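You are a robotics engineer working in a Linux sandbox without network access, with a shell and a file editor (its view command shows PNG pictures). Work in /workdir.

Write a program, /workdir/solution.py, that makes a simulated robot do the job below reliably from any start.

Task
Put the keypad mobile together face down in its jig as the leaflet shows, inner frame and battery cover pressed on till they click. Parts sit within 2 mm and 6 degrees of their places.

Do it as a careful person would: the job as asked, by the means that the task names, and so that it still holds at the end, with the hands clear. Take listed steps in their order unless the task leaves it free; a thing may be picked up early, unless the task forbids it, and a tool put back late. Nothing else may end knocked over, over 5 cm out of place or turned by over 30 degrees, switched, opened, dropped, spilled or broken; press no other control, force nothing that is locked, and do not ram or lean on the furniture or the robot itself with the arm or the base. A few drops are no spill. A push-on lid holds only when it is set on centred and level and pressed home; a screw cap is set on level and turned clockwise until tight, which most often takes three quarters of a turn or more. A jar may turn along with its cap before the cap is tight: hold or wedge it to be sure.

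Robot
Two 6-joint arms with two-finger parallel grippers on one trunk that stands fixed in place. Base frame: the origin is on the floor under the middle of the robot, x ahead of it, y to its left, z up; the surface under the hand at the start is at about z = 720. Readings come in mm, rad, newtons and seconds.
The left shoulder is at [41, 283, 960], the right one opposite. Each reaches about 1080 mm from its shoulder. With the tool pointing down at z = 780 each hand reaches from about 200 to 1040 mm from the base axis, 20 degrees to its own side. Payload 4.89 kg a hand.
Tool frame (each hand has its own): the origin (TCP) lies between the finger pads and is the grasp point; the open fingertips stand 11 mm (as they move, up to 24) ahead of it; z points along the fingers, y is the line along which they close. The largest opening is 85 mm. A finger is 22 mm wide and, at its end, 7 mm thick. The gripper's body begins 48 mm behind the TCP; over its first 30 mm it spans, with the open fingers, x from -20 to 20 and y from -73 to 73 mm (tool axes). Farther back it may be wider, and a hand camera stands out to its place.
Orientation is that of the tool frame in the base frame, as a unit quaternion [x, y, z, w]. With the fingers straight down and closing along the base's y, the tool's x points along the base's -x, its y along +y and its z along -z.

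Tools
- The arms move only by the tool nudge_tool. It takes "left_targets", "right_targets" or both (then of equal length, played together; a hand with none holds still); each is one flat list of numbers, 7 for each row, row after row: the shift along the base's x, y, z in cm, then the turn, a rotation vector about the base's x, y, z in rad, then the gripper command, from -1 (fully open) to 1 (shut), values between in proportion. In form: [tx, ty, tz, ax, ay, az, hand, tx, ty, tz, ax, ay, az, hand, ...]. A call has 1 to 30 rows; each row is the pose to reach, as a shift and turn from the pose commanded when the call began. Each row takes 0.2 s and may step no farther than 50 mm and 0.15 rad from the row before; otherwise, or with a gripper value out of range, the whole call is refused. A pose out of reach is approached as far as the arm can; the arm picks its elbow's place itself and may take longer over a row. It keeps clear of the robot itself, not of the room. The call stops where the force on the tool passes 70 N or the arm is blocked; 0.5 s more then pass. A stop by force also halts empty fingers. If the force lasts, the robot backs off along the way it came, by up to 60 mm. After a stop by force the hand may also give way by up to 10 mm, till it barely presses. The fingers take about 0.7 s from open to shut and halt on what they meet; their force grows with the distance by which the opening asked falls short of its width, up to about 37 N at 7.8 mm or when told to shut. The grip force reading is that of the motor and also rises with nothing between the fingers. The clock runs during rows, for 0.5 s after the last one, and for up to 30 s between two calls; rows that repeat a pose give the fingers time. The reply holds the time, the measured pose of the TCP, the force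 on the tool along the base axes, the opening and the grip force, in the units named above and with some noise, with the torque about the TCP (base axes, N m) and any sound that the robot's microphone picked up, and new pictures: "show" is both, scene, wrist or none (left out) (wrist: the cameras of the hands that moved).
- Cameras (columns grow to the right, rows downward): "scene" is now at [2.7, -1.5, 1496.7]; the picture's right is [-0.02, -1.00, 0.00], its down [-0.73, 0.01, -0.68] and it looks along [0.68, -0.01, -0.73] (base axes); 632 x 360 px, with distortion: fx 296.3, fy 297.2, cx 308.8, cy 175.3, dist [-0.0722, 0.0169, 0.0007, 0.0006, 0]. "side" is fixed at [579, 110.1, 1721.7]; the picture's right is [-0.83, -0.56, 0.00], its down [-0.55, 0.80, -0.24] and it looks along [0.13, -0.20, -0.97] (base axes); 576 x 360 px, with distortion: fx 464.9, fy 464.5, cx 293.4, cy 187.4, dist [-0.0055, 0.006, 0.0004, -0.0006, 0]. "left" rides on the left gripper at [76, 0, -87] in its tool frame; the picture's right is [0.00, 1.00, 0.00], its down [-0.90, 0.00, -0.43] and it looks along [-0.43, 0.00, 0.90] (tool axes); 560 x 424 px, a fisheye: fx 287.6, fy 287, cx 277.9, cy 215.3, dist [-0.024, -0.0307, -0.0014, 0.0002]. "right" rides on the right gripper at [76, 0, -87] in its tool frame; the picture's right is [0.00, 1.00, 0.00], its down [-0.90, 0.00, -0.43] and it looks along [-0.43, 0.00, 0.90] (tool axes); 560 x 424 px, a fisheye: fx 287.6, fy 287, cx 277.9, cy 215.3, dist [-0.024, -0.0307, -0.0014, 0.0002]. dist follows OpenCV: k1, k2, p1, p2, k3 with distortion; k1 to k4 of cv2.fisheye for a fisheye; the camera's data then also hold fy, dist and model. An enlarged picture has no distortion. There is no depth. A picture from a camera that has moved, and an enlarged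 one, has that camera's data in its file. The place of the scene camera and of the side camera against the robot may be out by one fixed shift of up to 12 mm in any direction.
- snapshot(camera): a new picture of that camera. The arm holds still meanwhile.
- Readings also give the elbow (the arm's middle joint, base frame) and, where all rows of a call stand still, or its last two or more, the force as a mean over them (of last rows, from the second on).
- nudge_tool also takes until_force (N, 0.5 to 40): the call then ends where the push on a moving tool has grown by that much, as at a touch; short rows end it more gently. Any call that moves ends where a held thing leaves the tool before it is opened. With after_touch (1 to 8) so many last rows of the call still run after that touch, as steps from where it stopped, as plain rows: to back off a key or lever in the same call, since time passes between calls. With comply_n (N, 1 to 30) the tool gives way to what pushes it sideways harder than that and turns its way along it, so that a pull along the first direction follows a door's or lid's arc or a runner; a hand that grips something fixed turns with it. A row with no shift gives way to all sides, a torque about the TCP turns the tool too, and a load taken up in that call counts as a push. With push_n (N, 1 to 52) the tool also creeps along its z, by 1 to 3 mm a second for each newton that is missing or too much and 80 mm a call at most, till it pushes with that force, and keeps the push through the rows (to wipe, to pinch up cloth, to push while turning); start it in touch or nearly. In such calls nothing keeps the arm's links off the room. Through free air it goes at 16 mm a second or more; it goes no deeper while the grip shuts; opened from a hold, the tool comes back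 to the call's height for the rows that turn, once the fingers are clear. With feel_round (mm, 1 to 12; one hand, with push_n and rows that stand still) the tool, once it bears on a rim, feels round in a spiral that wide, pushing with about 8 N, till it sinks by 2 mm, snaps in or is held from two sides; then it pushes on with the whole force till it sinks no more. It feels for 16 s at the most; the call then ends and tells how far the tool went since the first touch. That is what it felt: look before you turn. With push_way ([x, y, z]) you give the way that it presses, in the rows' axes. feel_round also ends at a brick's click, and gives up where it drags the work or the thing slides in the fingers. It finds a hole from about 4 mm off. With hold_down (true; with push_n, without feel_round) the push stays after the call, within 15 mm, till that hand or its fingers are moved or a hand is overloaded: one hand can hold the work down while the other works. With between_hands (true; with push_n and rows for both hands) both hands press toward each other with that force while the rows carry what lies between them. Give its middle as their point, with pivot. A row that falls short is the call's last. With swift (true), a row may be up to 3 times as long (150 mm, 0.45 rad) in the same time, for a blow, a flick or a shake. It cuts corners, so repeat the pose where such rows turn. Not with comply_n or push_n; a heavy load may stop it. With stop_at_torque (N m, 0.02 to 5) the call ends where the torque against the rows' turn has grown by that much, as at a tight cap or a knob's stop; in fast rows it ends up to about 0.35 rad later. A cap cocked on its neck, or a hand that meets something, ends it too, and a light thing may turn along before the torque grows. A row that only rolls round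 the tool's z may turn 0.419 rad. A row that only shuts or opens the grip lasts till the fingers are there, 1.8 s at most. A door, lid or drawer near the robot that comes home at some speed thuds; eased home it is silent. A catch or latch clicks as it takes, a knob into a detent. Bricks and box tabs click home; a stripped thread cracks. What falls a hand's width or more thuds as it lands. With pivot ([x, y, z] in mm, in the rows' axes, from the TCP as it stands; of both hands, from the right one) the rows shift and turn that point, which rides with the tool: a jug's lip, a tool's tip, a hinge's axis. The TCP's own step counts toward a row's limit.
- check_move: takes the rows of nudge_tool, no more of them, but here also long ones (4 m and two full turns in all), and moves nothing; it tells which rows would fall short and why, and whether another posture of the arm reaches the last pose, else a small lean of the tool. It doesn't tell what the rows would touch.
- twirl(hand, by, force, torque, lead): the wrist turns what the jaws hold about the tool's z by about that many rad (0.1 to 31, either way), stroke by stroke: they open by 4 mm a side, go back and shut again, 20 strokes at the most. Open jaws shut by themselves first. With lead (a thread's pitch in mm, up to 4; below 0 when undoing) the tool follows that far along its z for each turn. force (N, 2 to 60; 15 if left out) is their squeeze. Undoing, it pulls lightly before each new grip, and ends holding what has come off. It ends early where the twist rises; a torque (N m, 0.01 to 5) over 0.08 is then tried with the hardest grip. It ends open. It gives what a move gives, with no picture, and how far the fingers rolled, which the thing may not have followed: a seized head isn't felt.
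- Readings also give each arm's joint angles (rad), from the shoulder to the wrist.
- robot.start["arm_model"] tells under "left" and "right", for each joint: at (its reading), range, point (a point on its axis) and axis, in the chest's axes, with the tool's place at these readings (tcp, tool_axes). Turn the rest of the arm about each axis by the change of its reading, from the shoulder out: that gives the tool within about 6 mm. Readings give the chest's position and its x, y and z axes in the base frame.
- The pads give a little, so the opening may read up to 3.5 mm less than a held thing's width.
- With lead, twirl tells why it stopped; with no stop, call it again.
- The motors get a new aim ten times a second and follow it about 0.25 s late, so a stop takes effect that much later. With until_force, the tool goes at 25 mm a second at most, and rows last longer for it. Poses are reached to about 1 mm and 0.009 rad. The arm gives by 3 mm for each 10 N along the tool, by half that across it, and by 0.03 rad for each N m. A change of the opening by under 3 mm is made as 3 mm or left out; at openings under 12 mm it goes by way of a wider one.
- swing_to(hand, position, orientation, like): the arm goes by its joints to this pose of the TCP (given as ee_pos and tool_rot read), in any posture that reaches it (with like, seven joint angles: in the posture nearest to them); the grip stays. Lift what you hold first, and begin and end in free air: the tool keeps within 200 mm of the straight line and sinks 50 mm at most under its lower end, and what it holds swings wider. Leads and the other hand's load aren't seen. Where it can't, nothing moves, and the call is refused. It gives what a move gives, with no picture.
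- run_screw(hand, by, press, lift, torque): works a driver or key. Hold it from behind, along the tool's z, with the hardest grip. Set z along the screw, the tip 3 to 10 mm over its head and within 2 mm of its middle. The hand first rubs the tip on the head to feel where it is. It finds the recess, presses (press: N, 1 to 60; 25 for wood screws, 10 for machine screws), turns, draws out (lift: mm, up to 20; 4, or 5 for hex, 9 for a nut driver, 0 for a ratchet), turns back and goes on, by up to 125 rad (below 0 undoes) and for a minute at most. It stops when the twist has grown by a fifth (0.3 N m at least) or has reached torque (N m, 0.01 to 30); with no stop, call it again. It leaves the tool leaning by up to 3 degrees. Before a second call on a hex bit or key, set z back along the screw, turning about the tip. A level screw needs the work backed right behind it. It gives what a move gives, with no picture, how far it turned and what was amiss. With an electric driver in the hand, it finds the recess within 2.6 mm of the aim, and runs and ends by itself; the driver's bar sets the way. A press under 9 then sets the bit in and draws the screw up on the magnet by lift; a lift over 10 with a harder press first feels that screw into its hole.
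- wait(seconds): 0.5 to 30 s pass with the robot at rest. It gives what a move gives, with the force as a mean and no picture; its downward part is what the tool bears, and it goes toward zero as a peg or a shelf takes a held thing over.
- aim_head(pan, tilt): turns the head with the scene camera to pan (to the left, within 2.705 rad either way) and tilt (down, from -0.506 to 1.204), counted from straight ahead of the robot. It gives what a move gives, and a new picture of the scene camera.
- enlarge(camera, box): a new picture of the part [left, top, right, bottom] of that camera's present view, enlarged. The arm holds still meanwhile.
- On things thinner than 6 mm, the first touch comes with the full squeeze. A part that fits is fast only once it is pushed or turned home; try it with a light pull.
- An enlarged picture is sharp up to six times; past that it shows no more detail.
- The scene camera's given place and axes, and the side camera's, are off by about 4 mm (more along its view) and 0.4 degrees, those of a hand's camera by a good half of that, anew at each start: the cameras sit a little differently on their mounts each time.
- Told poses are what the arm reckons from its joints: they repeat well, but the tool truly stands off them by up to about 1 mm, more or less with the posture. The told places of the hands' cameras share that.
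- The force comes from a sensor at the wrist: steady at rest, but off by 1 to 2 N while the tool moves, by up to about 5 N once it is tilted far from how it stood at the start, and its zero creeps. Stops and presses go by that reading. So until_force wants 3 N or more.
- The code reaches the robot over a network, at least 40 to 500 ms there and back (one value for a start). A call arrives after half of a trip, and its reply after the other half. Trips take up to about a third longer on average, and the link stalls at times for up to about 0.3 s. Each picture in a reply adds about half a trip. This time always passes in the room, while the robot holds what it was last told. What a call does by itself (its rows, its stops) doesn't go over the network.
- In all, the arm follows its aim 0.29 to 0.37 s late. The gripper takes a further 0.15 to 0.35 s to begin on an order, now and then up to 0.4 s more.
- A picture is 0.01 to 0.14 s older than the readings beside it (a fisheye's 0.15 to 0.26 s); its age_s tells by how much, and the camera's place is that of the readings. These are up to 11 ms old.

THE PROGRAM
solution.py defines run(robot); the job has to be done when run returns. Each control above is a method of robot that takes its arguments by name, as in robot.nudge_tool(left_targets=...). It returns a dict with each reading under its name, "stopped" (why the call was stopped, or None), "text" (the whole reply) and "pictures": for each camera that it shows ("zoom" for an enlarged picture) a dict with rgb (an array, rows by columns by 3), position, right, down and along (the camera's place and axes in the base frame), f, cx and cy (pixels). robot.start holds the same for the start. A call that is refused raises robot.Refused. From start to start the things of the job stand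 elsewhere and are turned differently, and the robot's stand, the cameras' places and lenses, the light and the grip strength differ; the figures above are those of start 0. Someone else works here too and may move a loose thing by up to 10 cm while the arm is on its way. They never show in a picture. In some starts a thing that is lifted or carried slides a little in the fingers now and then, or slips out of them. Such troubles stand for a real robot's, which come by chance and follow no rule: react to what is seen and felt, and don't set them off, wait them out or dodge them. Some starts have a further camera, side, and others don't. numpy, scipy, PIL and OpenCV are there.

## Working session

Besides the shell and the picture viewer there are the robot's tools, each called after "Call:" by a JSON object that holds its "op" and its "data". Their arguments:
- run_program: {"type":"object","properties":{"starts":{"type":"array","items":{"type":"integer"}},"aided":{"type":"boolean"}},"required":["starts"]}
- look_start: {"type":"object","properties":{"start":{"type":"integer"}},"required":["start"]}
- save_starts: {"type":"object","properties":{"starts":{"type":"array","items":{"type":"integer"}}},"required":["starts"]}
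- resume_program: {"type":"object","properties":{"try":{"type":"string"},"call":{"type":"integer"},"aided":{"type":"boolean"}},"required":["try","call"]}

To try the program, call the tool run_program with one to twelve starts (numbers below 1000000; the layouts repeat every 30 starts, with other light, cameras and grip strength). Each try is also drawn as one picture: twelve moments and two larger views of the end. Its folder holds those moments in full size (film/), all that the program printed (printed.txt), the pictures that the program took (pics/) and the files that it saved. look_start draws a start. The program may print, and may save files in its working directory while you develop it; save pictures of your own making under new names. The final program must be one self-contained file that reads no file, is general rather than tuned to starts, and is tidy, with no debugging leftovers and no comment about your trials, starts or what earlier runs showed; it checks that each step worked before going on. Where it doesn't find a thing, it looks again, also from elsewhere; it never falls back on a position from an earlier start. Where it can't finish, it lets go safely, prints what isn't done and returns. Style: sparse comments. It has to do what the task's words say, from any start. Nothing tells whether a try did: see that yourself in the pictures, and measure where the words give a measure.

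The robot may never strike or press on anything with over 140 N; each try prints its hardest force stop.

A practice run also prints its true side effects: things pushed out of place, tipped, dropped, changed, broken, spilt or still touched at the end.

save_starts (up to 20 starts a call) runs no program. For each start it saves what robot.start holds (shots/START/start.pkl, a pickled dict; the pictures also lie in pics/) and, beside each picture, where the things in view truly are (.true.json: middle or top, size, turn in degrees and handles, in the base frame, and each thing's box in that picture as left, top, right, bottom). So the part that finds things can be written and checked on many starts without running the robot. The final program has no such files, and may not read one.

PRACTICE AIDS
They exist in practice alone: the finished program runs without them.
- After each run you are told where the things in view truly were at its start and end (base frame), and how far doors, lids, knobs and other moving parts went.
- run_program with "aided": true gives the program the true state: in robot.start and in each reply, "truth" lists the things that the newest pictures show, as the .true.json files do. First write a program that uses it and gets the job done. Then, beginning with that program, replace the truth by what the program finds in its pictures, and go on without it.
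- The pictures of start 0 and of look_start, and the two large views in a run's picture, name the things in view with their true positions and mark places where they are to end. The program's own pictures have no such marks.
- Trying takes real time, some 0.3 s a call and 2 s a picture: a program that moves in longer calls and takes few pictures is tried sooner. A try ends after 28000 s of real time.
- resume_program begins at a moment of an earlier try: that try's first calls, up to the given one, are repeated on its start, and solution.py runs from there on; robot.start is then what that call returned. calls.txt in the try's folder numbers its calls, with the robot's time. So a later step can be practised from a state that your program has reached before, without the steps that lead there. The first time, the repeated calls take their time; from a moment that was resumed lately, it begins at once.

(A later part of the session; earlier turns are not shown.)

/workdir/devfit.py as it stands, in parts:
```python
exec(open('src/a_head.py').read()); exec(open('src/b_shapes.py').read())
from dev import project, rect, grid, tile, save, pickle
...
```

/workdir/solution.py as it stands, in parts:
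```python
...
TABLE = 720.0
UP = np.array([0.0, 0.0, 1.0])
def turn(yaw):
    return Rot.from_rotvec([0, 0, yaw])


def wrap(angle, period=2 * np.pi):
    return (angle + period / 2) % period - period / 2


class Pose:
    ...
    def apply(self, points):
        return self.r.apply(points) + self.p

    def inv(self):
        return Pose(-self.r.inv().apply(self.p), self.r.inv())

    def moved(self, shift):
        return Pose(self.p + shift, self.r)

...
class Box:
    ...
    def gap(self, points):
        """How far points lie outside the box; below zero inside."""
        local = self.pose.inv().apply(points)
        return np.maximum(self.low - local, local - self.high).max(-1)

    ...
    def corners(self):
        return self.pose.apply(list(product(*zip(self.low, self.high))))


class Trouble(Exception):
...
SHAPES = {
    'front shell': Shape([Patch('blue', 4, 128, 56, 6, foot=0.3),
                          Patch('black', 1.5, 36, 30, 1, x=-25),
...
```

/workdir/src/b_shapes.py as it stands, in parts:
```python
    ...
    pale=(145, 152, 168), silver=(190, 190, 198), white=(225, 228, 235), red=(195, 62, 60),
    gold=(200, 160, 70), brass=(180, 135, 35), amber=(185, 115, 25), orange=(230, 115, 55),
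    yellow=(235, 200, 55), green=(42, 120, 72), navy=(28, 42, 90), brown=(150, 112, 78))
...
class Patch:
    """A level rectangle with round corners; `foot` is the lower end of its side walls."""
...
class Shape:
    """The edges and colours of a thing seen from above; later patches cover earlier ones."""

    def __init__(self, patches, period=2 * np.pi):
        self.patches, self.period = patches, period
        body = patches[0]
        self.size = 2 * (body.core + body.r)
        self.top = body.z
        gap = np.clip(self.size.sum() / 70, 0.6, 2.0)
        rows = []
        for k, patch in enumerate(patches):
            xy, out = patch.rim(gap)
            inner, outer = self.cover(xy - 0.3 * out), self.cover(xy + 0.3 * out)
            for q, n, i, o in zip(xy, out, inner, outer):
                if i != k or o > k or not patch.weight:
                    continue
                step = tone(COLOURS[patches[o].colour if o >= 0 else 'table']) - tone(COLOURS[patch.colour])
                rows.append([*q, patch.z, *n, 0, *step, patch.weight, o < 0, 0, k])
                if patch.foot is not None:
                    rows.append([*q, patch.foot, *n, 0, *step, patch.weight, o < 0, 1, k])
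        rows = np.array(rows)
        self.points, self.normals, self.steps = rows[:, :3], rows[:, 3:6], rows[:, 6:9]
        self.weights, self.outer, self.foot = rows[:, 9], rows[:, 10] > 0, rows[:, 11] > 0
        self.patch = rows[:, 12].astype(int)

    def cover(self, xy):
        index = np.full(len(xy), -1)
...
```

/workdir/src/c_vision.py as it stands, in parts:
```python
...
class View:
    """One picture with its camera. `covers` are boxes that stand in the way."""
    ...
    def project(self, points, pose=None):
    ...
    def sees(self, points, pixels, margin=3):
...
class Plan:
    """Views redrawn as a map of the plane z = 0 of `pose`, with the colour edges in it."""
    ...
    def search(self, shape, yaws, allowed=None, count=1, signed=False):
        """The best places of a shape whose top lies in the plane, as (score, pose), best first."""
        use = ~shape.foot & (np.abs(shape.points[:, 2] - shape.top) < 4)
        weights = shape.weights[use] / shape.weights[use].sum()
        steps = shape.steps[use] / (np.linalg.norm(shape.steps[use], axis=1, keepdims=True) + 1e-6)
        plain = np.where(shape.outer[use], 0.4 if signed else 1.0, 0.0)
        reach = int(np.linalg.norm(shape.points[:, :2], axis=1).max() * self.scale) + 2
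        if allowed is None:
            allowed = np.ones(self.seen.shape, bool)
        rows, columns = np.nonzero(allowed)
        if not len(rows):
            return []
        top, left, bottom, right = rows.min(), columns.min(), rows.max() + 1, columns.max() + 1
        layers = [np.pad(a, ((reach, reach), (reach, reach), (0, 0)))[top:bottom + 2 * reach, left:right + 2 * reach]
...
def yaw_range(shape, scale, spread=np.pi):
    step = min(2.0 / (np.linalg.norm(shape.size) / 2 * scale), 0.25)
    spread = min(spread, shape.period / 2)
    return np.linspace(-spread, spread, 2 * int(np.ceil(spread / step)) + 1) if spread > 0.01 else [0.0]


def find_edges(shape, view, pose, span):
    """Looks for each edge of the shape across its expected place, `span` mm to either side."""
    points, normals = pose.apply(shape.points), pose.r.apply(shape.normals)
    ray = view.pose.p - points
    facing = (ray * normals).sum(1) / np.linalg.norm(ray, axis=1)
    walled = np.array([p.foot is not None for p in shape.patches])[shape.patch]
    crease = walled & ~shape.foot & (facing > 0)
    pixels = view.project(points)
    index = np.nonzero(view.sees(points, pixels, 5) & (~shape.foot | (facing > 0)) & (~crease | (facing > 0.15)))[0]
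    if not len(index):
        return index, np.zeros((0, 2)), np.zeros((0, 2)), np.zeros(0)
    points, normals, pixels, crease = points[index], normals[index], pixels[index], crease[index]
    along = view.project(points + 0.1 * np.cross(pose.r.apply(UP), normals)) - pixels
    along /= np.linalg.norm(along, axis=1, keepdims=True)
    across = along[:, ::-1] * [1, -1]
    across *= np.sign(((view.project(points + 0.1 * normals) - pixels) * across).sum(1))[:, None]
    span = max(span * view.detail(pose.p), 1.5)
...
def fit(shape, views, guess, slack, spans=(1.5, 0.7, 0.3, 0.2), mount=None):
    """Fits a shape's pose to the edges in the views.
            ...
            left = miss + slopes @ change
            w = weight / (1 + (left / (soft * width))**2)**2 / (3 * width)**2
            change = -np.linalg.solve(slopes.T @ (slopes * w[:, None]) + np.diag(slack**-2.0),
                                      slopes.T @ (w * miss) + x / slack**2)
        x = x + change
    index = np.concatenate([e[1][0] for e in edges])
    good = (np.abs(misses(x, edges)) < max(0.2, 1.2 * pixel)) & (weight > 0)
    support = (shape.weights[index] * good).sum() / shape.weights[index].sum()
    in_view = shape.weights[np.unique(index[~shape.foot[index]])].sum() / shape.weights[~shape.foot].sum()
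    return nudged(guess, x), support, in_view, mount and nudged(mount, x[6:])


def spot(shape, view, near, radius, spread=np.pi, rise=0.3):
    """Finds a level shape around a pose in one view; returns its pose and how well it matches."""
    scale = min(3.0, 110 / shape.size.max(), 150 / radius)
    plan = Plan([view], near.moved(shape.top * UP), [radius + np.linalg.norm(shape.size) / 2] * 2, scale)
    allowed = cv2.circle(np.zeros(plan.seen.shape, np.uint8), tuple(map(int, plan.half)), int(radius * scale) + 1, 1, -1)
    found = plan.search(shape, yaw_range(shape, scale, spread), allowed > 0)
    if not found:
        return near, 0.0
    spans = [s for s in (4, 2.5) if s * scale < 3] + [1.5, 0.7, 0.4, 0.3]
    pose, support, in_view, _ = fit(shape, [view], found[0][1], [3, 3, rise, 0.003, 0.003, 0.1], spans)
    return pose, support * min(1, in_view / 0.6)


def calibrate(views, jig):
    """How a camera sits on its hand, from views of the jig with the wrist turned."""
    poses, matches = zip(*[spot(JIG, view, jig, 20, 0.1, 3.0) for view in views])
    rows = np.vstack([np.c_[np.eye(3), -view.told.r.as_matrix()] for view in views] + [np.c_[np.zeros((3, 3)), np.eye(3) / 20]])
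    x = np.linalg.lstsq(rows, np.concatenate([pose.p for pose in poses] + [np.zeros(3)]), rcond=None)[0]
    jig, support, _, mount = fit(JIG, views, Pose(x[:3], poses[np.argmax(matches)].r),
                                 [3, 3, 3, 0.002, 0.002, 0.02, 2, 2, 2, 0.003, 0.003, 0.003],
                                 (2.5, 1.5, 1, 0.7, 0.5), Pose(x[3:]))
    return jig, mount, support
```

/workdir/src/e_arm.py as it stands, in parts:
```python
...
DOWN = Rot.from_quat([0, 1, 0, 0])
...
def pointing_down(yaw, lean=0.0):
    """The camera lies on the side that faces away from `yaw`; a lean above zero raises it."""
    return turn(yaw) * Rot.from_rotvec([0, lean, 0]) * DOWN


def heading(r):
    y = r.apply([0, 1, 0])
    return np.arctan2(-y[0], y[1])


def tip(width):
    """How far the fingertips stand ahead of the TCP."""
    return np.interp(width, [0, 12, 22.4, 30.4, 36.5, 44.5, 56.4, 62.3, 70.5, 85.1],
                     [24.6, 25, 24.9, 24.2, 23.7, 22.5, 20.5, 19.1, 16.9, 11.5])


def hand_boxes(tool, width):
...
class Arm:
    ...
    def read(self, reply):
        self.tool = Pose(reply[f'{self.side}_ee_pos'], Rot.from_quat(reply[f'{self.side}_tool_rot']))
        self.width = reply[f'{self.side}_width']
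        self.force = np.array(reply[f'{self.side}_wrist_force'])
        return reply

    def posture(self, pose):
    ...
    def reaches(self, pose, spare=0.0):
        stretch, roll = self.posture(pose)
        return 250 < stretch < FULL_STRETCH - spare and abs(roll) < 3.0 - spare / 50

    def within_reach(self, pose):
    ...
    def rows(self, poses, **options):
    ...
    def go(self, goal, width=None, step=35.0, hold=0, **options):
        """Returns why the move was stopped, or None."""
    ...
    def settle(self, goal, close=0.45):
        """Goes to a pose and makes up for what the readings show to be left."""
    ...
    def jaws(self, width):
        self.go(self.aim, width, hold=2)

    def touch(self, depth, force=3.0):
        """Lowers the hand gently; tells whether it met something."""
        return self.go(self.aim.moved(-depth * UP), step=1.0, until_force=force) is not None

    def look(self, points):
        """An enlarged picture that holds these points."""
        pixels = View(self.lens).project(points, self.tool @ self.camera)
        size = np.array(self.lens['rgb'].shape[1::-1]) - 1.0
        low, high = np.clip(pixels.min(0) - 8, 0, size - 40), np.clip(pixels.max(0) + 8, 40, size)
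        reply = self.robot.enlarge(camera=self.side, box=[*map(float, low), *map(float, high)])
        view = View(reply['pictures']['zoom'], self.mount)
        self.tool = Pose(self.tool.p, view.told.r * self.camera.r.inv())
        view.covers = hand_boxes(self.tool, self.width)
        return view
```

View /workdir/tmp/a.png

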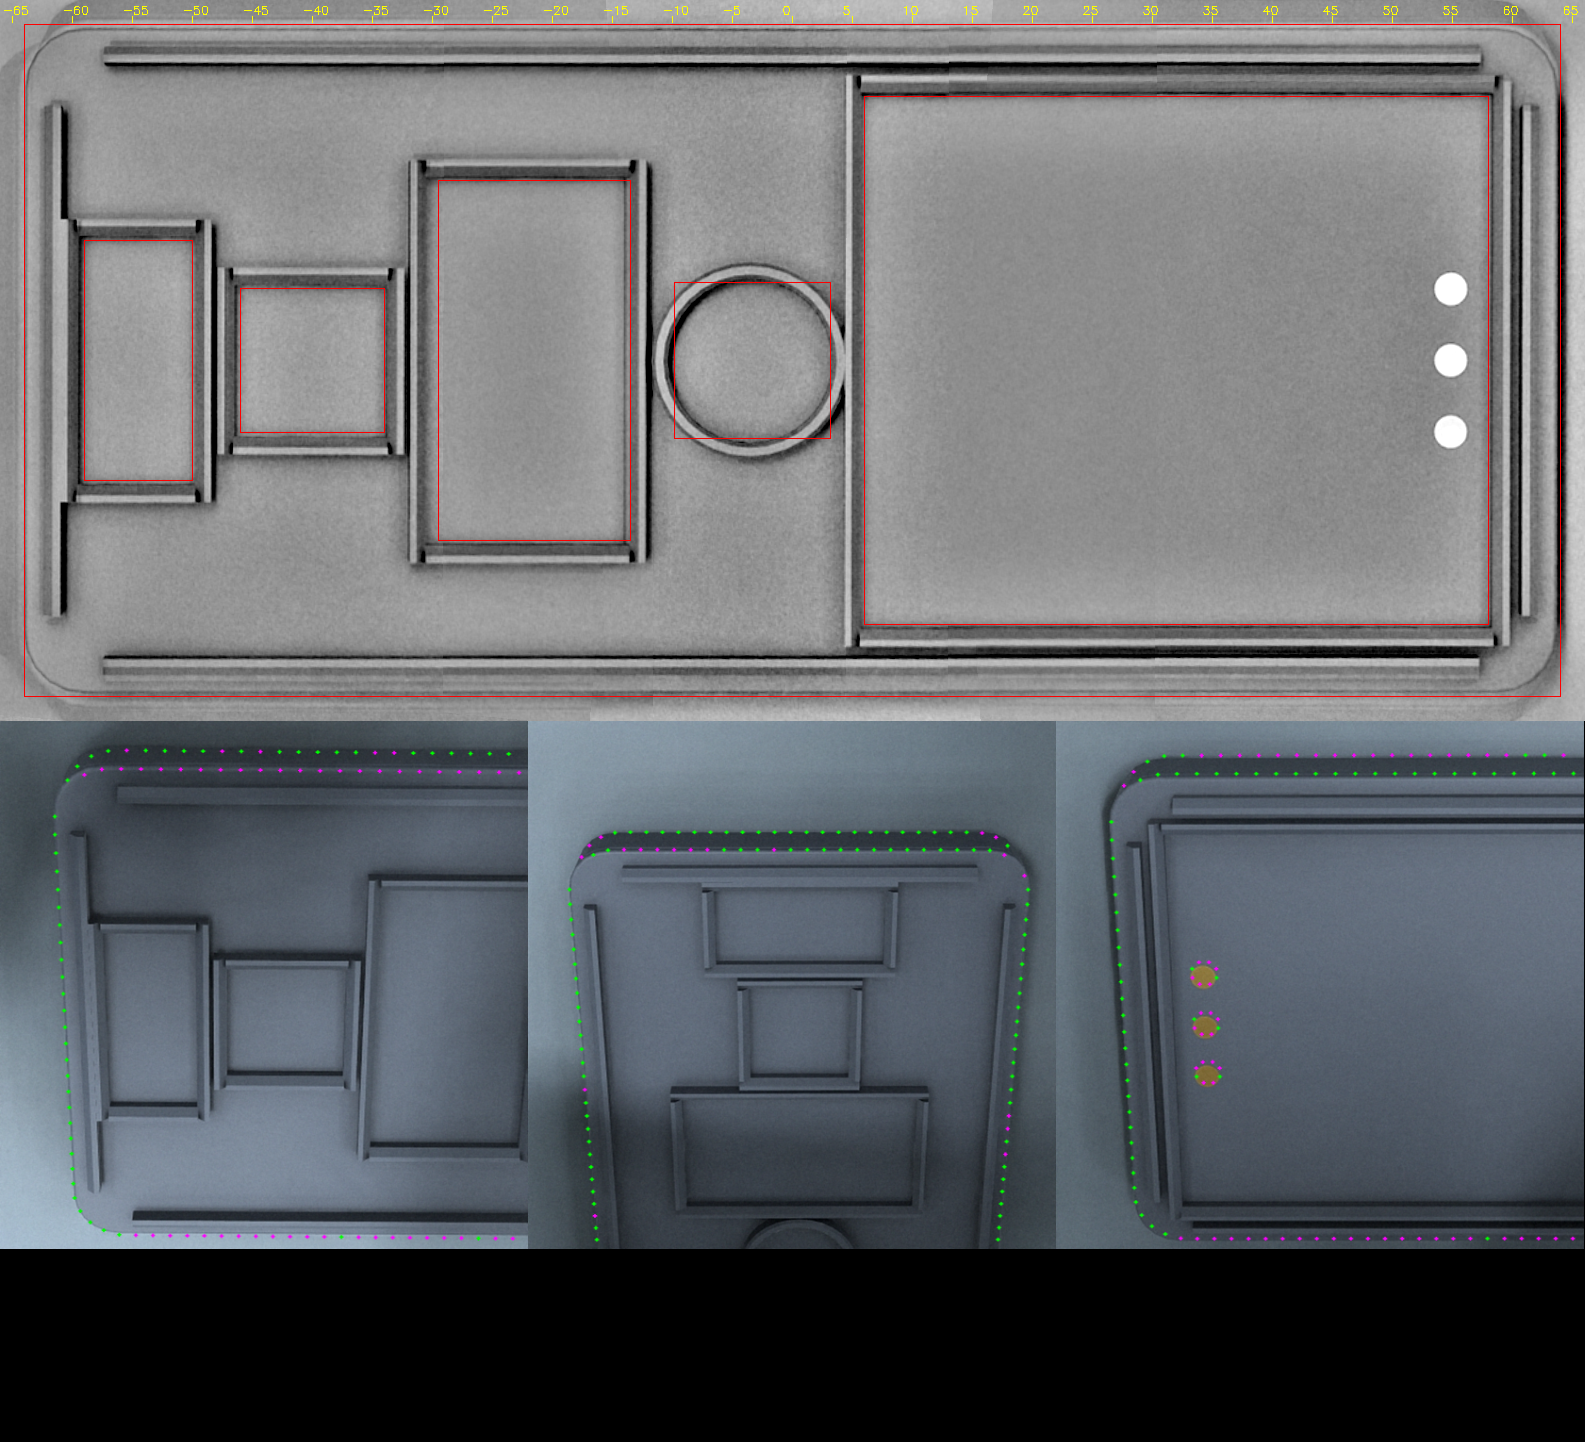

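```bash
cd /workdir; python - <<'E'
s=open('src/b_shapes.py').read()
s=s.replace('''        self.patch = rows[:, 12].astype(int)
''','''        self.patch = rows[:, 12].astype(int)
        self.faint = ~self.steps.any(1)
''')
s=s.replace('''    def __init__(self, patches, period=2 * np.pi):
        self.patches, self.period = patches, period
''','''    def __init__(self, patches, period=2 * np.pi, height=0.0):
        self.patches, self.period = patches, period
        self.height = max(height, *(patch.z for patch in patches))
''')
s=s.replace("amber=(185, 115, 25)","amber=(215, 135, 35)")
s=s.rstrip('\n')+'''

    def box(self, pose, margin=0.0):
        half = self.size / 2 + margin
        return Box(pose, [*-half, 0], [*half, self.height])
'''
open('src/b_shapes.py','w').write(s)
s=open('src/c_vision.py').read()
s=s.replace("plain = np.where(shape.outer[use], 0.4 if signed else 1.0, 0.0)","plain = np.where(shape.outer[use], 0.4 if signed else 1.0, shape.faint[use])")
s=s.replace("index = np.nonzero(view.sees(points, pixels, 5) & (~shape.foot | (facing > 0)) & (~crease | (facing > 0.15)))[0]",
"shown = ~shape.faint & (~shape.foot | (facing > 0)) & (~crease | (facing > 0.15))\n    index = np.nonzero(shown & view.sees(points, pixels, 5))[0]")
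s=s.replace("/ shape.weights[~shape.foot].sum()","/ shape.weights[~shape.foot & ~shape.faint].sum()")
a=s.index('def spot('); b=s.index('def calibrate(')
s=s[:a]+'''def spot(shape, view, near, radius, spread=np.pi, rise=0.3, tilt=0.003):
    """Finds a shape around a pose in one view; returns its pose and how well it matches."""
    scale = min(3.0, 110 / shape.size.max(), 150 / radius)
    plane = near @ Pose(shape.top * UP)
    plan = Plan([view], plane, [radius + np.linalg.norm(shape.size) / 2] * 2, scale)
    allowed = cv2.circle(np.zeros(plan.seen.shape, np.uint8), plan.half.tolist(), int(radius * scale) + 1, 1, -1)
    found = plan.search(shape, yaw_range(shape, scale, spread), allowed > 0)
    if not found:
        return near, 0.0
    spans = [span for span in (4, 2.5) if span * scale < 3] + [1.5, 0.7, 0.4, 0.3]
    pose, support, in_view, _ = fit(shape, [view], found[0][1], [3, 3, rise, tilt, tilt, 0.1], spans)
    return pose, support * min(1, in_view / 0.25)


'''+s[b:]
open('src/c_vision.py','w').write(s)
E
cat > src/d_models.py <<'E'


# ---------------------------------------------------------------- the things

# Every thing has x towards the phone's foot and z = 0 at its underside.
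JIG = Shape([Patch('brown', 7.5, 160.2, 83.9, 4, foot=0)], np.pi)
SHAPES = {
    'jig': JIG,
    'front shell': Shape([Patch('blue', 4, 128, 56, 6, foot=0.3),
                          Patch('black', 1.5, 36, 30, 1, x=-25),
                          Patch('table', 1.5, 42, 36, 2, x=23, weight=0.5)], height=10),
    'earpiece': Shape([Patch('red', 5, 9, 18, 1, foot=0)]
                      + [Patch('gold', 5, 2.5, y=y, weight=2) for y in (-5, 5)], np.pi),
    'charging socket': Shape([Patch('silver', 5, 10, 14, 1, foot=0),
                              Patch('gold', 5, 4, 10, weight=2)], np.pi),
    'display': Shape([Patch('white', 4.5, 42, 36, 1, foot=0),
                      Patch('silver', 4.5, 38, 32, 1, weight=0.2),
                      Patch('amber', 4.5, 16, 18, 1, x=13, weight=2)]),
    'keypad': Shape([Patch('pale', 6.7, 46, 40, 1, foot=1.5),
                     Patch('dark', 6.7, 6, 34, 1, x=-18)]
                    + [Patch('dark', 6.7, 3.25, x=x, y=y)
                       for x in (-8.2, 0, 8.2, 16.4) for y in (-11.55, 0, 11.55)]),
    'main board': Shape([Patch('green', 1.6, 120, 44, 1.5, foot=0),
                         Patch('silver', 3, 28, 30, x=-36, y=-1),
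                         Patch('silver', 3, 18, 14, x=-6.5, y=-9)]
                        + [Patch('gold', 2.2, 5, 3, x=53.5, y=y) for y in (-6, 0, 6)]),
    'inner frame': Shape([Patch('grey', 6.8, 128, 56, 5.5, foot=0)]
                         + [Patch('grey', 8, lx, ly, x=x) for x, lx, ly in
                            ((-54.5, 11, 22), (-40, 14, 14), (-22, 18, 32), (-3.5, 15, None), (32, 54, 46))]
                         + [Patch('gold', 6.8, 2.7, x=55, y=y, weight=2) for y in (-6, 0, 6)], height=9),
    'camera': Shape([Patch('black', 5.5, 12, 12, 1, foot=0),
                     Patch('silver', 5.5, 9), Patch('navy', 5.5, 6)], np.pi / 2),
    'vibration motor': Shape([Patch('brass', 5.5, 13, foot=0), Patch('black', 5.5, 8)], 0.01),
    'torch lamp': Shape([Patch('yellow', 5.5, 9, 20, 1, foot=0)]
                        + [Patch('white', 5.5, 5.6, y=y) for y in (-5, 5)], np.pi),
    'ringer': Shape([Patch('orange', 5.5, 16, 30, 2, foot=0), Patch('pale', 5.5, 12, 25)], np.pi),
    'battery': Shape([Patch('black', 5.5, 52, 44, 1.5, foot=0),
                      Patch('white', 5.5, 47, 39),
                      Patch('red', 5.5, 8, 40, x=22)]
                     + [Patch('gold', 5.5, 4, 4, x=24, y=y) for y in (-6, 0, 6)]),
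    'battery cover': Shape([Patch('blue', 7, 128, 56, 6, foot=0),
                            Patch('white', 7, 6, 17, 2.5, x=-55, weight=2),
                            Patch('silver', 7, 11.8, x=-40.5, weight=2),
                            Patch('black', 7, 6.8, x=-40.5, weight=2)]),
}
BOARD_REST = 8.0


class Part:
    """A step of the leaflet: the part sits at x, z on `guide`; the fingertips stay `hold` over its underside."""

    def __init__(self, name, guide, x, z, hold, clicks=False):
        self.name, self.guide, self.hold, self.clicks = name, guide, hold, clicks
        self.shape, self.seat = SHAPES[name], Pose([x, 0, z])
        self.long = self.shape.size[0] > 85


STEPS = [Part('front shell', 'jig', 0, 16, 0.8),
         Part('earpiece', 'front shell', -54, 1.5, 2.2),
         Part('charging socket', 'front shell', 55, 1.5, 2.2),
         Part('display', 'front shell', -25, 1.5, 2.0),
         Part('keypad', 'front shell', 23, 0, 3.7),
         Part('main board', 'front shell', 0, 6.8, -2.0),
         Part('inner frame', 'front shell', 0, 4, 1.5, clicks=True),
         Part('camera', 'inner frame', -40, 6.8, 2.3),
         Part('vibration motor', 'inner frame', -3.5, 6.8, 2.3),
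         Part('torch lamp', 'inner frame', -54.5, 6.8, 2.3),
         Part('ringer', 'inner frame', -22, 6.8, 2.3),
         Part('battery', 'inner frame', 32, 6.8, 2.3),
         Part('battery cover', 'inner frame', 0, 6.8, 1.5, clicks=True)]
SHELL_POSTS = [(np.minimum(s * a, s * b), np.maximum(s * a, s * b))
               for a, b in (((59.5, 14, 0), (64, 22.5, 10)), ((50, 19.5, 0), (60, 27, 10)))
               for s in np.array([(1, 1, 1), (1, -1, 1), (-1, 1, 1), (-1, -1, 1)])]
E
cat > src/f_bench.py <<'E'


# ---------------------------------------------------------------- the bench

def disc(radius):
    return cv2.getStructuringElement(cv2.MORPH_ELLIPSE, (2 * int(radius) + 1,) * 2)


class Bench:
    """Where things lie, where the table is bare, and where bulky things stand."""
    MIDDLE, HALF, SCALE = np.array([770.0, 0.0]), np.array([450.0, 560.0]), 0.5

    def __init__(self):
        self.jig = None
        self.loose, self.fitted = {}, {}
        self.room = self.bulky = None

    def cells(self, points):
        index = np.rint((np.atleast_2d(points)[:, :2] - self.MIDDLE + self.HALF) * self.SCALE).astype(int)
        return np.clip(index, 0, (2 * self.HALF * self.SCALE).astype(int))

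    def at(self, chart, points):
        column, row = self.cells(points).T
        return chart[row, column]

    def paint(self, chart, box, value):
        cv2.fillConvexPoly(chart, cv2.convexHull(self.cells(box.corners()).astype(np.int32)), value)

    def pose(self, name):
        return self.jig if name == 'jig' else self.fitted[name]

    def jig_boxes(self, margin):
        top = max([20.5] + [pose.p[2] - self.jig.p[2] + SHAPES[name].height for name, pose in self.fitted.items()])
        return [Box(self.jig, [-x - margin, -y - margin, -5], [x + margin, y + margin, z])
                for x, y, z in ((80, 42, 8), (104, 13, 6), (69, 33, top))]

    def obstacles(self, name, margin):
        return self.jig_boxes(margin) + [SHAPES[other].box(pose, margin)
                                         for other, pose in self.loose.items() if other != name]

    def find_jig(self, views):
        plan = Plan(views, Pose([*self.MIDDLE, TABLE + JIG.top]), self.HALF, 0.35)
        found = plan.search(JIG, yaw_range(JIG, 0.35, 0.6) - np.pi / 2, signed=True)
        return found[0][1] if found and found[0][0] > 0.55 else None

    def chart(self, views, names):
        """Finds the named parts in views of the whole bench, the clearest first."""
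        plan = Plan(views, Pose([*self.MIDDLE, TABLE + 2]), self.HALF, self.SCALE)
        calm = cv2.erode(((plan.contrast < 0.035) & plan.seen).astype(np.uint8), disc(3))
        _, labels, stats, _ = cv2.connectedComponentsWithStats(calm, connectivity=4)
        wide = stats[:, 4] > (150 * self.SCALE)**2
        wide[0] = False
        bare = cv2.dilate(wide[labels].astype(np.uint8), disc(4))
        found = []
        for name in names:
            self.loose.pop(name, None)
            found += [(score, name, pose) for score, pose in self.candidates(name, views, bare)]
        for score, name, pose in sorted(found, key=lambda f: -f[0]):
            if name not in self.loose and score > 0.35 and all(
                    box.gap(pose.p + UP) > 0 for box in self.obstacles(name, 2)):
                self.loose[name] = pose
        unknown = 1 - bare
        for box in self.obstacles(None, 12):
            self.paint(unknown, box, 0)
        self.room = cv2.distanceTransform(1 - unknown, cv2.DIST_L2, 5) / self.SCALE
        bulky = cv2.morphologyEx(unknown, cv2.MORPH_OPEN, disc(22 * self.SCALE)) * plan.seen
        self.bulky = (cv2.distanceTransform(bulky, cv2.DIST_L2, 5)
                      - cv2.distanceTransform(1 - bulky, cv2.DIST_L2, 5)) / self.SCALE

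    def candidates(self, name, views, bare):
        shape = SHAPES[name]
        scale = 1.0 if shape.size.max() < 25 else 0.65 if shape.size.max() < 60 else 0.45
        z = TABLE + shape.top + BOARD_REST * (name == 'main board')
        plan = Plan(views, Pose([*self.jig.p[:2] - [40, 0], z]), [290, 400], scale)
        points = plan.points(*np.indices(plan.seen.shape).reshape(2, -1))
        near_bare = self.at(cv2.dilate(bare, disc((shape.size.min() / 2 + 30) * self.SCALE)), points)
        return plan.search(shape, yaw_range(shape, scale), near_bare.reshape(plan.seen.shape) > 0, 4, signed=True)

    def free_places(self, part):
        """Bare places with room for a part and the fingers, those just before the jig first."""
        taken = np.ones(self.room.shape, np.uint8)
        for box in self.obstacles(part and part.name, 0):
            self.paint(taken, box, 0)
        room = np.minimum(self.room, cv2.distanceTransform(taken, cv2.DIST_L2, 5) / self.SCALE)
        points = self.jig.p + np.array(list(product(range(-200, 1, 10), range(-250, 251, 10), [0])))
        wanted = (np.linalg.norm(part.shape.size) / 2 if part else 0) + 25
        cost = (np.linalg.norm(points - self.jig.p + [110, 0, 0], axis=1)
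                + 20 * np.maximum(wanted - self.at(room, points), 0) + 2 * np.maximum(self.at(self.bulky, points) + 110, 0))
        return [np.array([*point[:2], TABLE]) for point in points[np.argsort(cost)[:30]]]
E
cat > src/g_grasp.py <<'E'


# ---------------------------------------------------------------- grasps

def low_corner(r, width):
    """From the TCP to the lowest edge of the fingertips."""
    return r.apply([np.copysign(11, -r.apply([1, 0, 0])[2]), 0, tip(width)])


def hand_points(width):
    """Points on the fingers, and on the rest of the hand."""
    half, end = width / 2, tip(width)
    rim = [(x, 0) for x in np.linspace(-11, 11, 7)] + [(x, z) for x in (-11, 11) for z in (4, 8, 14, 22, 30)]
    fingers = [(x, half + y, end - z) for x, z in rim for y in (0, 3.7, 7.5)]
    fingers += [(x, half + y, end - z) for x in (-8, 0, 8) for y, z in ((11, 8), (15, 15), (16, 28))]
    body = [(x, y, z) for x in (-18, 18) for y, z in ((half + 22, end - 40), (min(73, half + 45), -45))]
    body += [(x, y, z) for x in (-40, 60, 98) for y in (0, 25) for z in (-72, -105)]
    return [np.vstack([np.array(p), np.array(p) * [1, -1, 1]]) for p in (fingers, body)]


class Grasp:
    """A hold on a part. The hand is turned by `quarter` right angles and by `skew` against it,
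    leans by `lean`, and is shifted from its middle by `shift`."""

    def __init__(self, part, arm, direct, quarter, lean, shift, skew):
        self.part, self.arm, self.direct = part, arm, direct
        self.quarter, self.lean, self.shift, self.skew = quarter, lean, shift, skew
        self.width = part.shape.size[1 - quarter % 2]
        self.opening = min(85.0, (self.width + 9) / np.cos(skew) + 22 * abs(np.tan(skew)))
        self.hold = part.hold if direct else min(part.hold, 0.4)
        self.cost = (np.degrees(abs(lean)) * (1.5 if direct and not part.long else 0.7)
                     + 0.25 * abs(shift) + np.degrees(abs(skew)) + 15 * (skew != 0))

    def tool(self, pose):
        r = pointing_down(self.quarter * np.pi / 2 + self.skew, self.lean)
        corner = low_corner(r, self.width - 2)
        slope = max(abs(np.tan(self.lean)), 1e-6)
        depth = 0.6 * (self.part.shape.top - self.hold)
        inward = (r.apply([0, 0, tip(self.width - 2)]) - corner) * [1, 1, 0]
        middle = inward / np.linalg.norm(inward) * (min(depth / slope, 22) - depth * slope) / 2
        anchor = turn(self.quarter * np.pi / 2).apply([self.shift, 0, self.hold])
        return pose @ Pose(anchor - middle - corner, r)

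    def clash(self, tool, boxes, bench, opening):
        """A cost for how deep the hand would stand in other things."""
        fingers, body = (tool.apply(points) for points in hand_points(opening))
        points = np.vstack([fingers, body])
        depth = max([0] + [-box.gap(points).min() for box in boxes])
        height = points[:, 2] - TABLE
        inside = bench.at(bench.bulky, points) + 6 - np.where(height > 82, 0.3 * height, 0)
        return 20 * depth + 3 * max(0, inside.max())


def grasps(part, arms, direct):
    turns = [0, 2] if part.long or (direct and part.shape.period > 2) else range(4)
    steepest = 38 if part.long or not direct else 12
    leans = np.radians([0] + [s * a for a in [2, 4, *range(6, steepest + 1, 3)] for s in (1, -1)])
    skews = np.radians([0, 15, -15, 25, -25, 35, -35] if part.long and not direct else [0])
    reach = 30 if part.long else 7.5 if abs(part.seat.p[0]) > 50 and direct else max(part.shape.size.min() / 2 - 10, 0)
    options = [Grasp(part, arm, direct, *choice) for arm in arms
               for choice in product(turns, leans, np.unique(np.linspace(-reach, reach, 5)), skews)]
    return sorted(options, key=lambda grasp: grasp.cost)
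E
cat > src/h_job.py <<'E'


# ---------------------------------------------------------------- the job

TRAVEL = TABLE + 130


class Job:
    def __init__(self, robot):
        self.robot = robot
        self.arms = [Arm(robot, side) for side in ('left', 'right')]
        self.bench = Bench()
        self.working = None

    # moving about

    def rise(self, arm):
        if arm.aim.p[2] < TRAVEL:
            arm.go(Pose([*arm.aim.p[:2], TRAVEL], arm.aim.r))

    def park(self, arm):
        self.rise(arm)
        arm.go(arm.rest, 85)

    def travel(self, arm, goal, width=None):
        """Brings an empty hand to a pose, well above everything."""
        if self.working is not arm:
            for other in self.arms:
                if other is not arm:
                    self.park(other)
            self.working = arm
        above = Pose([*goal.p[:2], max(goal.p[2], TRAVEL)], goal.r)
        stopped = None
        if np.linalg.norm((goal.p - arm.aim.p)[:2]) > 15 or (goal.r * arm.aim.r.inv()).magnitude() > 0.2:
            self.rise(arm)
            stopped = arm.go(above, width)
        stopped = stopped or arm.go(goal, width, hold=1)
        if stopped:
            raise Trouble(f'the {arm.side} arm was stopped: {stopped}')

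    # looking round

    def overview(self, aside=0.0):
        views = []
        for arm in self.arms:
            y = (-200 + aside) * arm.mirror[1]
            for x, lean, near, far in ((605, 0, 430, 790), (870, -0.12, 740, 1120)):
                self.travel(arm, Pose([x + aside / 2, y, 1000], pointing_down(0, lean)), 85)
                views.append((arm, arm.look([[a + aside / 2, y + b, TABLE] for a, w in ((near, 150), (far, 250)) for b in (-w, w)])))
        return views

    def calibrate(self, arm):
        jig = self.bench.jig
        middle = arm.within_reach(Pose([*jig.p[:2], TRAVEL], DOWN)).p
        for extra in (0.0, 0.4):
            views = []
            for yaw, aside in ((-1.9, 0), (0, 0), (0, 80), (1.9, 0)):
                self.travel(arm, Pose(middle - aside * arm.mirror * [0.2, 1, 0], pointing_down(yaw + extra)), 85)
                views.append(arm.look(JIG.box(jig, 8).corners()))
            seen, mount, support = calibrate(views, jig)
            if support > 0.75:
                arm.mount = mount
                return seen
        raise Trouble(f'the {arm.side} camera does not show the jig clearly')

    def gauge(self, arm, jig):
        """Sets the camera's height on the hand: the table must be seen where it is felt."""
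        for place in self.bench.free_places(None):
            start = Pose(place + (tip(0) + 8) * UP, DOWN)
            if arm.reaches(start.moved(30 * UP)):
                self.travel(arm, start.moved(10 * UP), 0)
                arm.go(start)
                if arm.touch(14) and abs(arm.floor() - TABLE) < 3:
                    lift = arm.floor() - jig.p[2]
                    arm.mount = arm.mount.moved(arm.camera.r.inv().apply(-lift * UP))
                    return jig.moved(lift * UP)
        raise Trouble('no bare table within reach')

    def survey(self, names, aside=0.0):
        views = self.overview(aside)
        self.bench.chart([view for _, view in views], names)

    def prepare(self):
        bench = self.bench
        for aside in (0, 70, -70):
            views = self.overview(aside)
            bench.jig = bench.find_jig([view for _, view in views])
            if bench.jig:
                break
        else:
            raise Trouble('the jig is not to be seen')
        jigs = {}
        for arm in self.arms[::-1]:
            jigs[arm] = self.calibrate(arm)
        for arm, view in views:
            view.pose = (view.told @ arm.mount).moved((TABLE - jigs[arm].p[2]) * UP)
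        bench.jig = Pose([*jigs[arm].p[:2], TABLE], turn(jigs[arm].yaw))
        bench.chart([view for _, view in views], [part.name for part in STEPS])
        for arm in self.arms:
            self.gauge(arm, jigs[arm])

    # planning

    def seat(self, part, held=None):
        """Where a part goes; of places that look alike, the one that leaves the closing line across the phone."""
        return self.bench.pose(part.guide) @ part.seat

    def seats(self, grasp):
        part = grasp.part
        seat = self.seat(part)
        return [seat @ Pose([0, 0, 0], turn(k * np.pi / 2)) for k in range(4)
                if (k + grasp.quarter) % 2 == 0 and (part.shape.period < 2 or k * np.pi / 2 % part.shape.period < 0.01)]

    def plan(self, part):
        """The cheapest grasp with the place that it brings the part to: its seat, or else a stop on the way."""
        bench, pose = self.bench, self.bench.loose[part.name]
        around = bench.obstacles(part.name, 2)
        inside = [SHAPES[name].box(at, 1) for name, at in bench.fitted.items() if SHAPES[name].size[0] < 85]
        if part.guide == 'front shell' and not part.clicks:
            inside += [Box(bench.fitted['front shell'], *post) for post in SHELL_POSTS]
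        stops = [Pose(place, turn(yaw)) for place in bench.free_places(part)[:8] for yaw in (bench.jig.yaw, pose.yaw)]
        best = (np.inf, None, None)
        for direct in (True, False):
            for grasp in grasps(part, self.arms, direct):
                arm, cost = grasp.arm, grasp.cost + 30 * (not direct)
                if cost >= best[0]:
                    break
                tool = grasp.tool(pose)
                if not (arm.reaches(tool, 2) and arm.reaches(tool.moved(20 * UP))):
                    continue
                cost += grasp.clash(tool, around, bench, grasp.opening) + (arm is not self.working)
                for k, goal in enumerate(self.seats(grasp) if direct else stops):
                    there = grasp.tool(goal)
                    if cost + k / 2 < best[0] and arm.reaches(there, 2) and arm.reaches(there.moved(20 * UP)):
                        outward = (there @ arm.camera).p - bench.jig.p
                        total = (cost + k / 2 + grasp.clash(there, inside if direct else around, bench, grasp.width + 5)
                                 + direct * np.linalg.norm(outward[:2]) / 20)
                        if total < best[0]:
                            best = (total, grasp, goal)
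        if best[1] is None:
            raise Trouble(f'the {part.name} lies out of reach')
        return best[1:]

    # handling

    def pick(self, grasp):
        """Grips a part; returns its pose in the hand, or None if it has to be planned anew."""
        part, arm, bench = grasp.part, grasp.arm, self.bench
        shape, known = part.shape, bench.loose[part.name]
        self.travel(arm, grasp.tool(known).moved(45 * UP), grasp.opening)
        view = arm.look(shape.box(known, 10).corners())
        pose, match = spot(shape, view, known, 10, 0.3)
        if match < 0.55:
            raise Trouble(f'the {part.name} is not where it was')
        if shape.period < 0.1:
            pose = Pose(pose.p, known.r)
        bench.loose[part.name] = pose = Pose([*pose.p[:2], known.p[2]], turn(pose.yaw))
        if np.linalg.norm(pose.p - known.p) > 4 or abs(wrap(pose.yaw - known.yaw)) > 0.15:
            return None
        tool, base = grasp.tool(pose), pose.p[2] - TABLE
        above = Pose([*tool.p[:2], TABLE + 12 - low_corner(tool.r, arm.width)[2]], tool.r)
        arm.settle(above, 0.7)
        if not arm.touch(17) or abs(arm.floor() - TABLE) > 2.5:
            raise Trouble(f'the fingers do not find the table beside the {part.name}')
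        floor = arm.floor()
        arm.settle(Pose([*tool.p[:2], floor + max(base + grasp.hold, 0.2) - low_corner(tool.r, grasp.width - 2)[2]], tool.r))
        arm.jaws(0)
        if not grasp.width - 5 < arm.width < grasp.width / np.cos(grasp.skew) + 3 + 22 * abs(np.tan(grasp.skew)):
            raise Trouble(f'the fingers missed the {part.name}')
        pose = Pose([*pose.p[:2], floor + base], pose.r)
        view = arm.look(shape.box(pose, 5).corners())
        pose, match = spot(shape, view, pose, 5, 0.2 + abs(grasp.skew), 0.05, 0.005 if part.long else 0.002)
        if match < 0.5:
            raise Trouble(f'the {part.name} is not seen between the fingers')
        if shape.period < 0.1:
            pose = Pose(pose.p, known.r)
        return arm.tool.inv() @ pose

    def carry(self, arm, held, goal):
        """Lifts the held part to the goal's height, draws it clear, and takes it there."""
        start = arm.aim.moved((goal @ held).p * UP - (arm.aim @ held).p * UP)
        way = (goal @ held).p - (start @ held).p
        for pose in (start, start.moved(way * min(0.5, 60 / (np.linalg.norm(way) + 1)))):
            stopped = arm.go(pose, step=25)
            if stopped:
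                raise Trouble(stopped)
        stopped = arm.go(goal, step=25, hold=1)
        if stopped:
            raise Trouble(stopped)

    def fitted_boxes(self, guide):
        names = list(self.bench.fitted)
        return [SHAPES[name].box(self.bench.fitted[name], 0.8) for name in names[names.index(guide) + 1 if guide in names else 0:]]

    def lookout(self, part, arm, held, seat):
        """A pose near the seat from which the camera sees enough of the guide past the held part."""
        guide, pose = SHAPES[part.guide], self.bench.pose(part.guide)
        points = pose.apply(guide.points[guide.outer & ~guide.foot])
        normals = np.abs(guide.normals[guide.outer & ~guide.foot, :2])
        above = (seat @ held.inv()).moved(20 * UP)
        best = (-np.inf, above)
        for along, across in product(range(-60, 61, 15), (0, -70)):
            tool = arm.within_reach(above.moved(pose.r.apply([along, across, 0])))
            view = View(arm.lens, covers=hand_boxes(tool, arm.width) + [part.shape.box(tool @ held, 1.5)])
            view.pose = tool @ arm.camera
            ends, sides = normals[view.sees(points, view.project(points), 12)].sum(0) / normals.sum(0)
            score = min(ends, 0.45) + min(sides, 0.45) - np.linalg.norm(tool.p - above.p) / 400
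            best = max(best, (score, tool), key=lambda b: b[0])
        return best[1]

    def sight(self, part, arm, covers, also):
        """Measures the guide; returns the view too."""
        guide, known = SHAPES[part.guide], self.bench.pose(part.guide)
        view = arm.look(np.vstack([arm.in_sight(known.apply(guide.points)), also]))
        bare, view.covers = view.covers, view.covers + covers + self.fitted_boxes(part.guide)
        pose, match = spot(guide, view, known, 4, 0.02, 1.0, 0.002)
        view.covers = bare
        if match < 0.5:
            raise Trouble(f'the {part.guide} is not seen in its place')
        return pose, view

    def release(self, arm, width):
        arm.jaws(width + 5)
        arm.go(arm.aim.moved(14 * UP), step=7)

    def place(self, grasp, held, seat):
        part, arm, bench = grasp.part, grasp.arm, self.bench
        on_guide = bench.pose(part.guide).inv() @ seat
        self.carry(arm, held, self.lookout(part, arm, held, seat))
        box = part.shape.box(arm.tool @ held, 1.5)
        guide, view = self.sight(part, arm, [box], box.corners())
        now, match = spot(part.shape, view, arm.tool @ held, 3, 0.1, *((1.0, 0.03) if part.long else (0.05, 0.002)))
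        slid = np.linalg.norm(now.p - (arm.tool @ held).p)
        if match < 0.5 or (slid > 0.8 and not part.long):
            raise Trouble(f'the {part.name} has moved in the fingers')
        if part.shape.period < 0.1:
            now = Pose(now.p, (arm.tool @ held).r)
        held = arm.tool.inv() @ now
        goal = guide @ on_guide @ held.inv()
        arm.go(goal.moved(20 * UP))
        arm.settle(goal.moved(8 * UP))
        arm.touch(12, 6)
        proud = arm.tool.p[2] - goal.p[2]
        note('proud', part.name, proud, arm.tool.p - goal.p, arm.force, slid)
        self.release(arm, grasp.width)
        del bench.loose[part.name]
        bench.fitted[part.name] = Pose(self.seat(part).p, self.seat(part).r)
        if part.clicks:
            self.press(part, arm)

    def press(self, part, arm):
        top = self.seat(part) @ Pose([0, 0, part.shape.height])
        for x in (0, -40, 40):
            start = arm.within_reach(Pose(top.apply([x, 0, 6 + tip(0)]), pointing_down(heading(arm.aim.r))))
            arm.go(arm.aim.moved(10 * UP), 0)
            arm.go(start.moved(10 * UP), 0, hold=3)
            arm.go(start)
            arm.touch(14, 4)
            note('touch', arm.floor() - self.seat(part).p[2])
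            arm.touch(18, 35)
            note('press', arm.floor() - self.seat(part).p[2], arm.force, [l for l in arm.said.split('\n') if 'joint' not in l and 'left_' not in l and 'right_' not in l and 'chest' not in l])
            arm.go(start)

    def set_down(self, grasp, held, place):
        part, arm = grasp.part, grasp.arm
        goal = place @ held.inv()
        self.carry(arm, held, goal.moved(40 * UP))
        arm.go(goal.moved(5 * UP))
        if not arm.touch(10):
            raise Trouble('no table under the hand')
        self.release(arm, grasp.opening - 5)
        self.bench.loose[part.name] = place

    def fit_part(self, part):
        for _ in range(6):
            grasp, goal = self.plan(part)
            note('plan', part.name, grasp.arm.side, grasp.direct, grasp.quarter, np.degrees(grasp.lean), grasp.shift, np.degrees(grasp.skew))
            held = self.pick(grasp)
            if held and grasp.direct:
                return self.place(grasp, held, goal)
            if held:
                self.set_down(grasp, held, goal)
        raise Trouble(f'the {part.name} could not be fitted')


def run(robot):
    job = Job(robot)
    try:
        job.prepare()
        for part in STEPS:
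            job.fit_part(part)
    except Trouble as trouble:
        print('Not done:', trouble)
    for arm in job.arms:
        job.park(arm)
E
python - <<'E'
s=open('/workdir/src/e_arm.py').read()
s=s.replace('''        self.force = np.array(reply[f'{self.side}_wrist_force'])
''','''        self.force = np.array(reply[f'{self.side}_wrist_force'])
        self.said = reply['text']
''')
s=s.replace('''    def look(self, points):''','''    def floor(self):
        """The height of the fingertips' lowest edge."""
        return self.tool.p[2] + low_corner(self.tool.r, self.width)[2]

    def in_sight(self, points):
        view = View(self.lens, covers=hand_boxes(self.tool, self.width))
        view.pose = self.tool @ self.camera
        return points[view.sees(points, view.project(points))]

    def look(self, points):''')
open('/workdir/src/e_arm.py','w').write(s)
E
cat > devlog.py <<'E'


# ---- development hooks
import pickle as _pk, time as _tm, traceback as _tb
np.set_printoptions(precision=2, suppress=True, linewidth=200)
_LOG, _TXT, _ST = [], [], {}
def _f(a):
    if isinstance(a, (float, np.floating)): return '%.2f' % a
    if isinstance(a, Pose): return '%s y%.1f t%.1f' % (a.p, np.degrees(a.yaw), np.degrees(a.tilt))
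    return str(a)
def note(*a):
    _TXT.append('[%d] ' % _ST.get('n', 0) + ' '.join(_f(x) for x in a))
def _pp(p): return (p.p, p.r.as_quat())
def _plain(v):
    d = dict(v.__dict__)
    for k in ('told', 'pose'): d[k] = _pp(d[k])
    d['covers'] = [(_pp(b.pose), b.low, b.high) for b in d['covers']]
    return d
_spot = spot
def spot(shape, view, near, *a, **k):
    pose, match = _spot(shape, view, near, *a, **k)
    name = [n for n, s in SHAPES.items() if s is shape][0]
    who = _tb.extract_stack()[-2].name
    if who not in ('<listcomp>', 'calibrate'):
        note('  spot#%d' % len(_LOG), who, name, pose, 'd', pose.p - near.p, 'm', match)
    _LOG.append(dict(name=name, who=who, view=_plain(view), near=_pp(near), args=a, pose=_pp(pose), match=match))
    return pose, match
_chart = Bench.chart
def _chart2(self, views, names):
    t = _tm.time(); _chart(self, views, names)
    _ST.setdefault('charts', []).append(([_plain(v) for v in views], _pp(self.jig)))
    note('chart %.0fs' % (_tm.time() - t), 'missing', [n for n in names if n not in self.loose], 'jig', self.jig)
Bench.chart = _chart2
class _Robot:
    def __init__(s, r): s.r = r; s.start = r.start; s.Refused = r.Refused
    def __getattr__(s, name):
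        f = getattr(s.r, name)
        def call(**k):
            _ST['n'] = _ST.get('n', 0) + 1
            res = f(**k)
            if res.get('stopped') and 'as much as was asked' not in res['stopped']: note('  STOP', res['stopped'][:200])
            for l in res['text'].split('\n'):
                if 'sound' in l or 'heard' in l or 'click' in l or 'thud' in l: note('  SOUND', l[:200])
            if res.get('truth'): _ST['truth'] = res['truth']
            return res
        return call
_run = run
def run(robot):
    t = _tm.time()
    try:
        _run(_Robot(robot))
    except Exception:
        print(_tb.format_exc()[-1500:])
    finally:
        open('notes.txt', 'w').write('\n'.join(_TXT) + '\n')
        _pk.dump(dict(log=_LOG, charts=_ST.get('charts')), open('log.pkl', 'wb'))
        print('real %.0fs cpu %.0fs' % (_tm.time() - t, _tm.process_time()))
E
cat > mk.sh <<'E'
#!/bin/sh
cd /workdir; cat src/[a-z]_*.py devlog.py $1 > solution.py; python -c "import solution"
E
chmod +x mk.sh; ./mk.sh
```

```text
(no output)
```

Call:
{"op": "run_program", "data": {"starts": [0], "aided": true}}

```text
start 0: the program ran to its end; ended at 269 s after 145 calls; force stops 0; side effects: none; picture: runs/010_start0/film.png
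truly, at the start (base frame, mm): blue front shell middle [709.0, -133.0, 725.0], turned 4.0 degrees; red earpiece middle [814.0, 245.0, 722.0], turned -19.0 degrees; silver charging socket middle [533.0, -44.0, 722.0], turned -48.0 degrees; white display middle [928.0, 146.0, 722.0], turned 146.0 degrees; grey keypad middle [911.0, 249.0, 723.0], turned 83.0 degrees; green main board middle [888.0, 41.0, 730.0], turned -82.0 degrees; yellow torch lamp middle [612.0, -190.0, 723.0], turned 129.0 degrees; black phone camera middle [939.0, -180.0, 723.0], turned -93.0 degrees; gold vibration motor middle [936.0, -72.0, 723.0], turned -107.0 degrees; orange ringer middle [827.0, -126.0, 723.0], turned 133.0 degrees; keypad mobile battery middle [787.0, -278.0, 723.0], turned 12.0 degrees; grey inner frame middle [671.0, 188.0, 725.0], turned 8.0 degrees; blue battery cover middle [661.0, 314.0, 724.0], turned -168.0 degrees; return label middle [823.0, 355.0, 795.0], turned -90.0 degrees; brown mailer right inner wall middle [672.0, 417.0, 721.0], turned to 0.0 degrees (shut 90.0, open 0.0); brown mailer right wall top middle [672.0, 449.0, 721.0], turned to 0.0 degrees (shut 90.0, open 0.0)
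truly, at the end (base frame, mm): blue front shell middle [790.0, 20.0, 741.0], turned -90.0 degrees; red earpiece middle [790.0, 74.0, 740.0], turned -90.0 degrees; silver charging socket middle [790.0, -34.0, 740.0], turned -90.0 degrees; white display middle [736.0, 71.0, 727.0], turned -87.0 degrees; grey keypad middle [911.0, 249.0, 723.0], turned 83.0 degrees; green main board middle [888.0, 41.0, 730.0], turned -82.0 degrees; yellow torch lamp middle [612.0, -190.0, 723.0], turned 129.0 degrees; black phone camera middle [939.0, -180.0, 723.0], turned -93.0 degrees; gold vibration motor middle [936.0, -72.0, 723.0], turned -107.0 degrees; orange ringer middle [827.0, -126.0, 723.0], turned 133.0 degrees; keypad mobile battery middle [787.0, -278.0, 723.0], turned 12.0 degrees; grey inner frame middle [671.0, 188.0, 725.0], turned 8.0 degrees; blue battery cover middle [661.0, 314.0, 724.0], turned -168.0 degrees; brown mailer right front ear middle [587.0, 490.0, 721.0], turned to -0.0 degrees (shut 90.0, open 0.0); brown mailer front wall middle [586.0, 610.0, 721.0], turned to 0.0 degrees (shut 90.0, open 0.0); brown mailer right outer wall middle [672.0, 482.0, 721.0], turned to -0.0 degrees (shut 90.0, open 0.0)
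truly, parts that move: brown mailer right inner wall turns from 90 (shut) to 0 (open) degrees: 0 at the start, 0 to 0 on the way, 0 at the end; brown mailer right wall top turns from 90 (shut) to 0 (open) degrees: 0 at the start, 0 to 0 on the way, 0 at the end; brown mailer right front ear turns from 90 (shut) to 0 (open) degrees: -0 at the start, -0 to -0 on the way, -0 at the end; brown mailer front wall turns from 90 (shut) to 0 (open) degrees: 0 at the start, 0 to 0 on the way, 0 at the end; brown mailer right outer wall turns from 90 (shut) to 0 (open) degrees: -0 at the start, -0 to -0 on the way, -0 at the end
Not done: the display has moved in the fingers
real 221s cpu 37s
```

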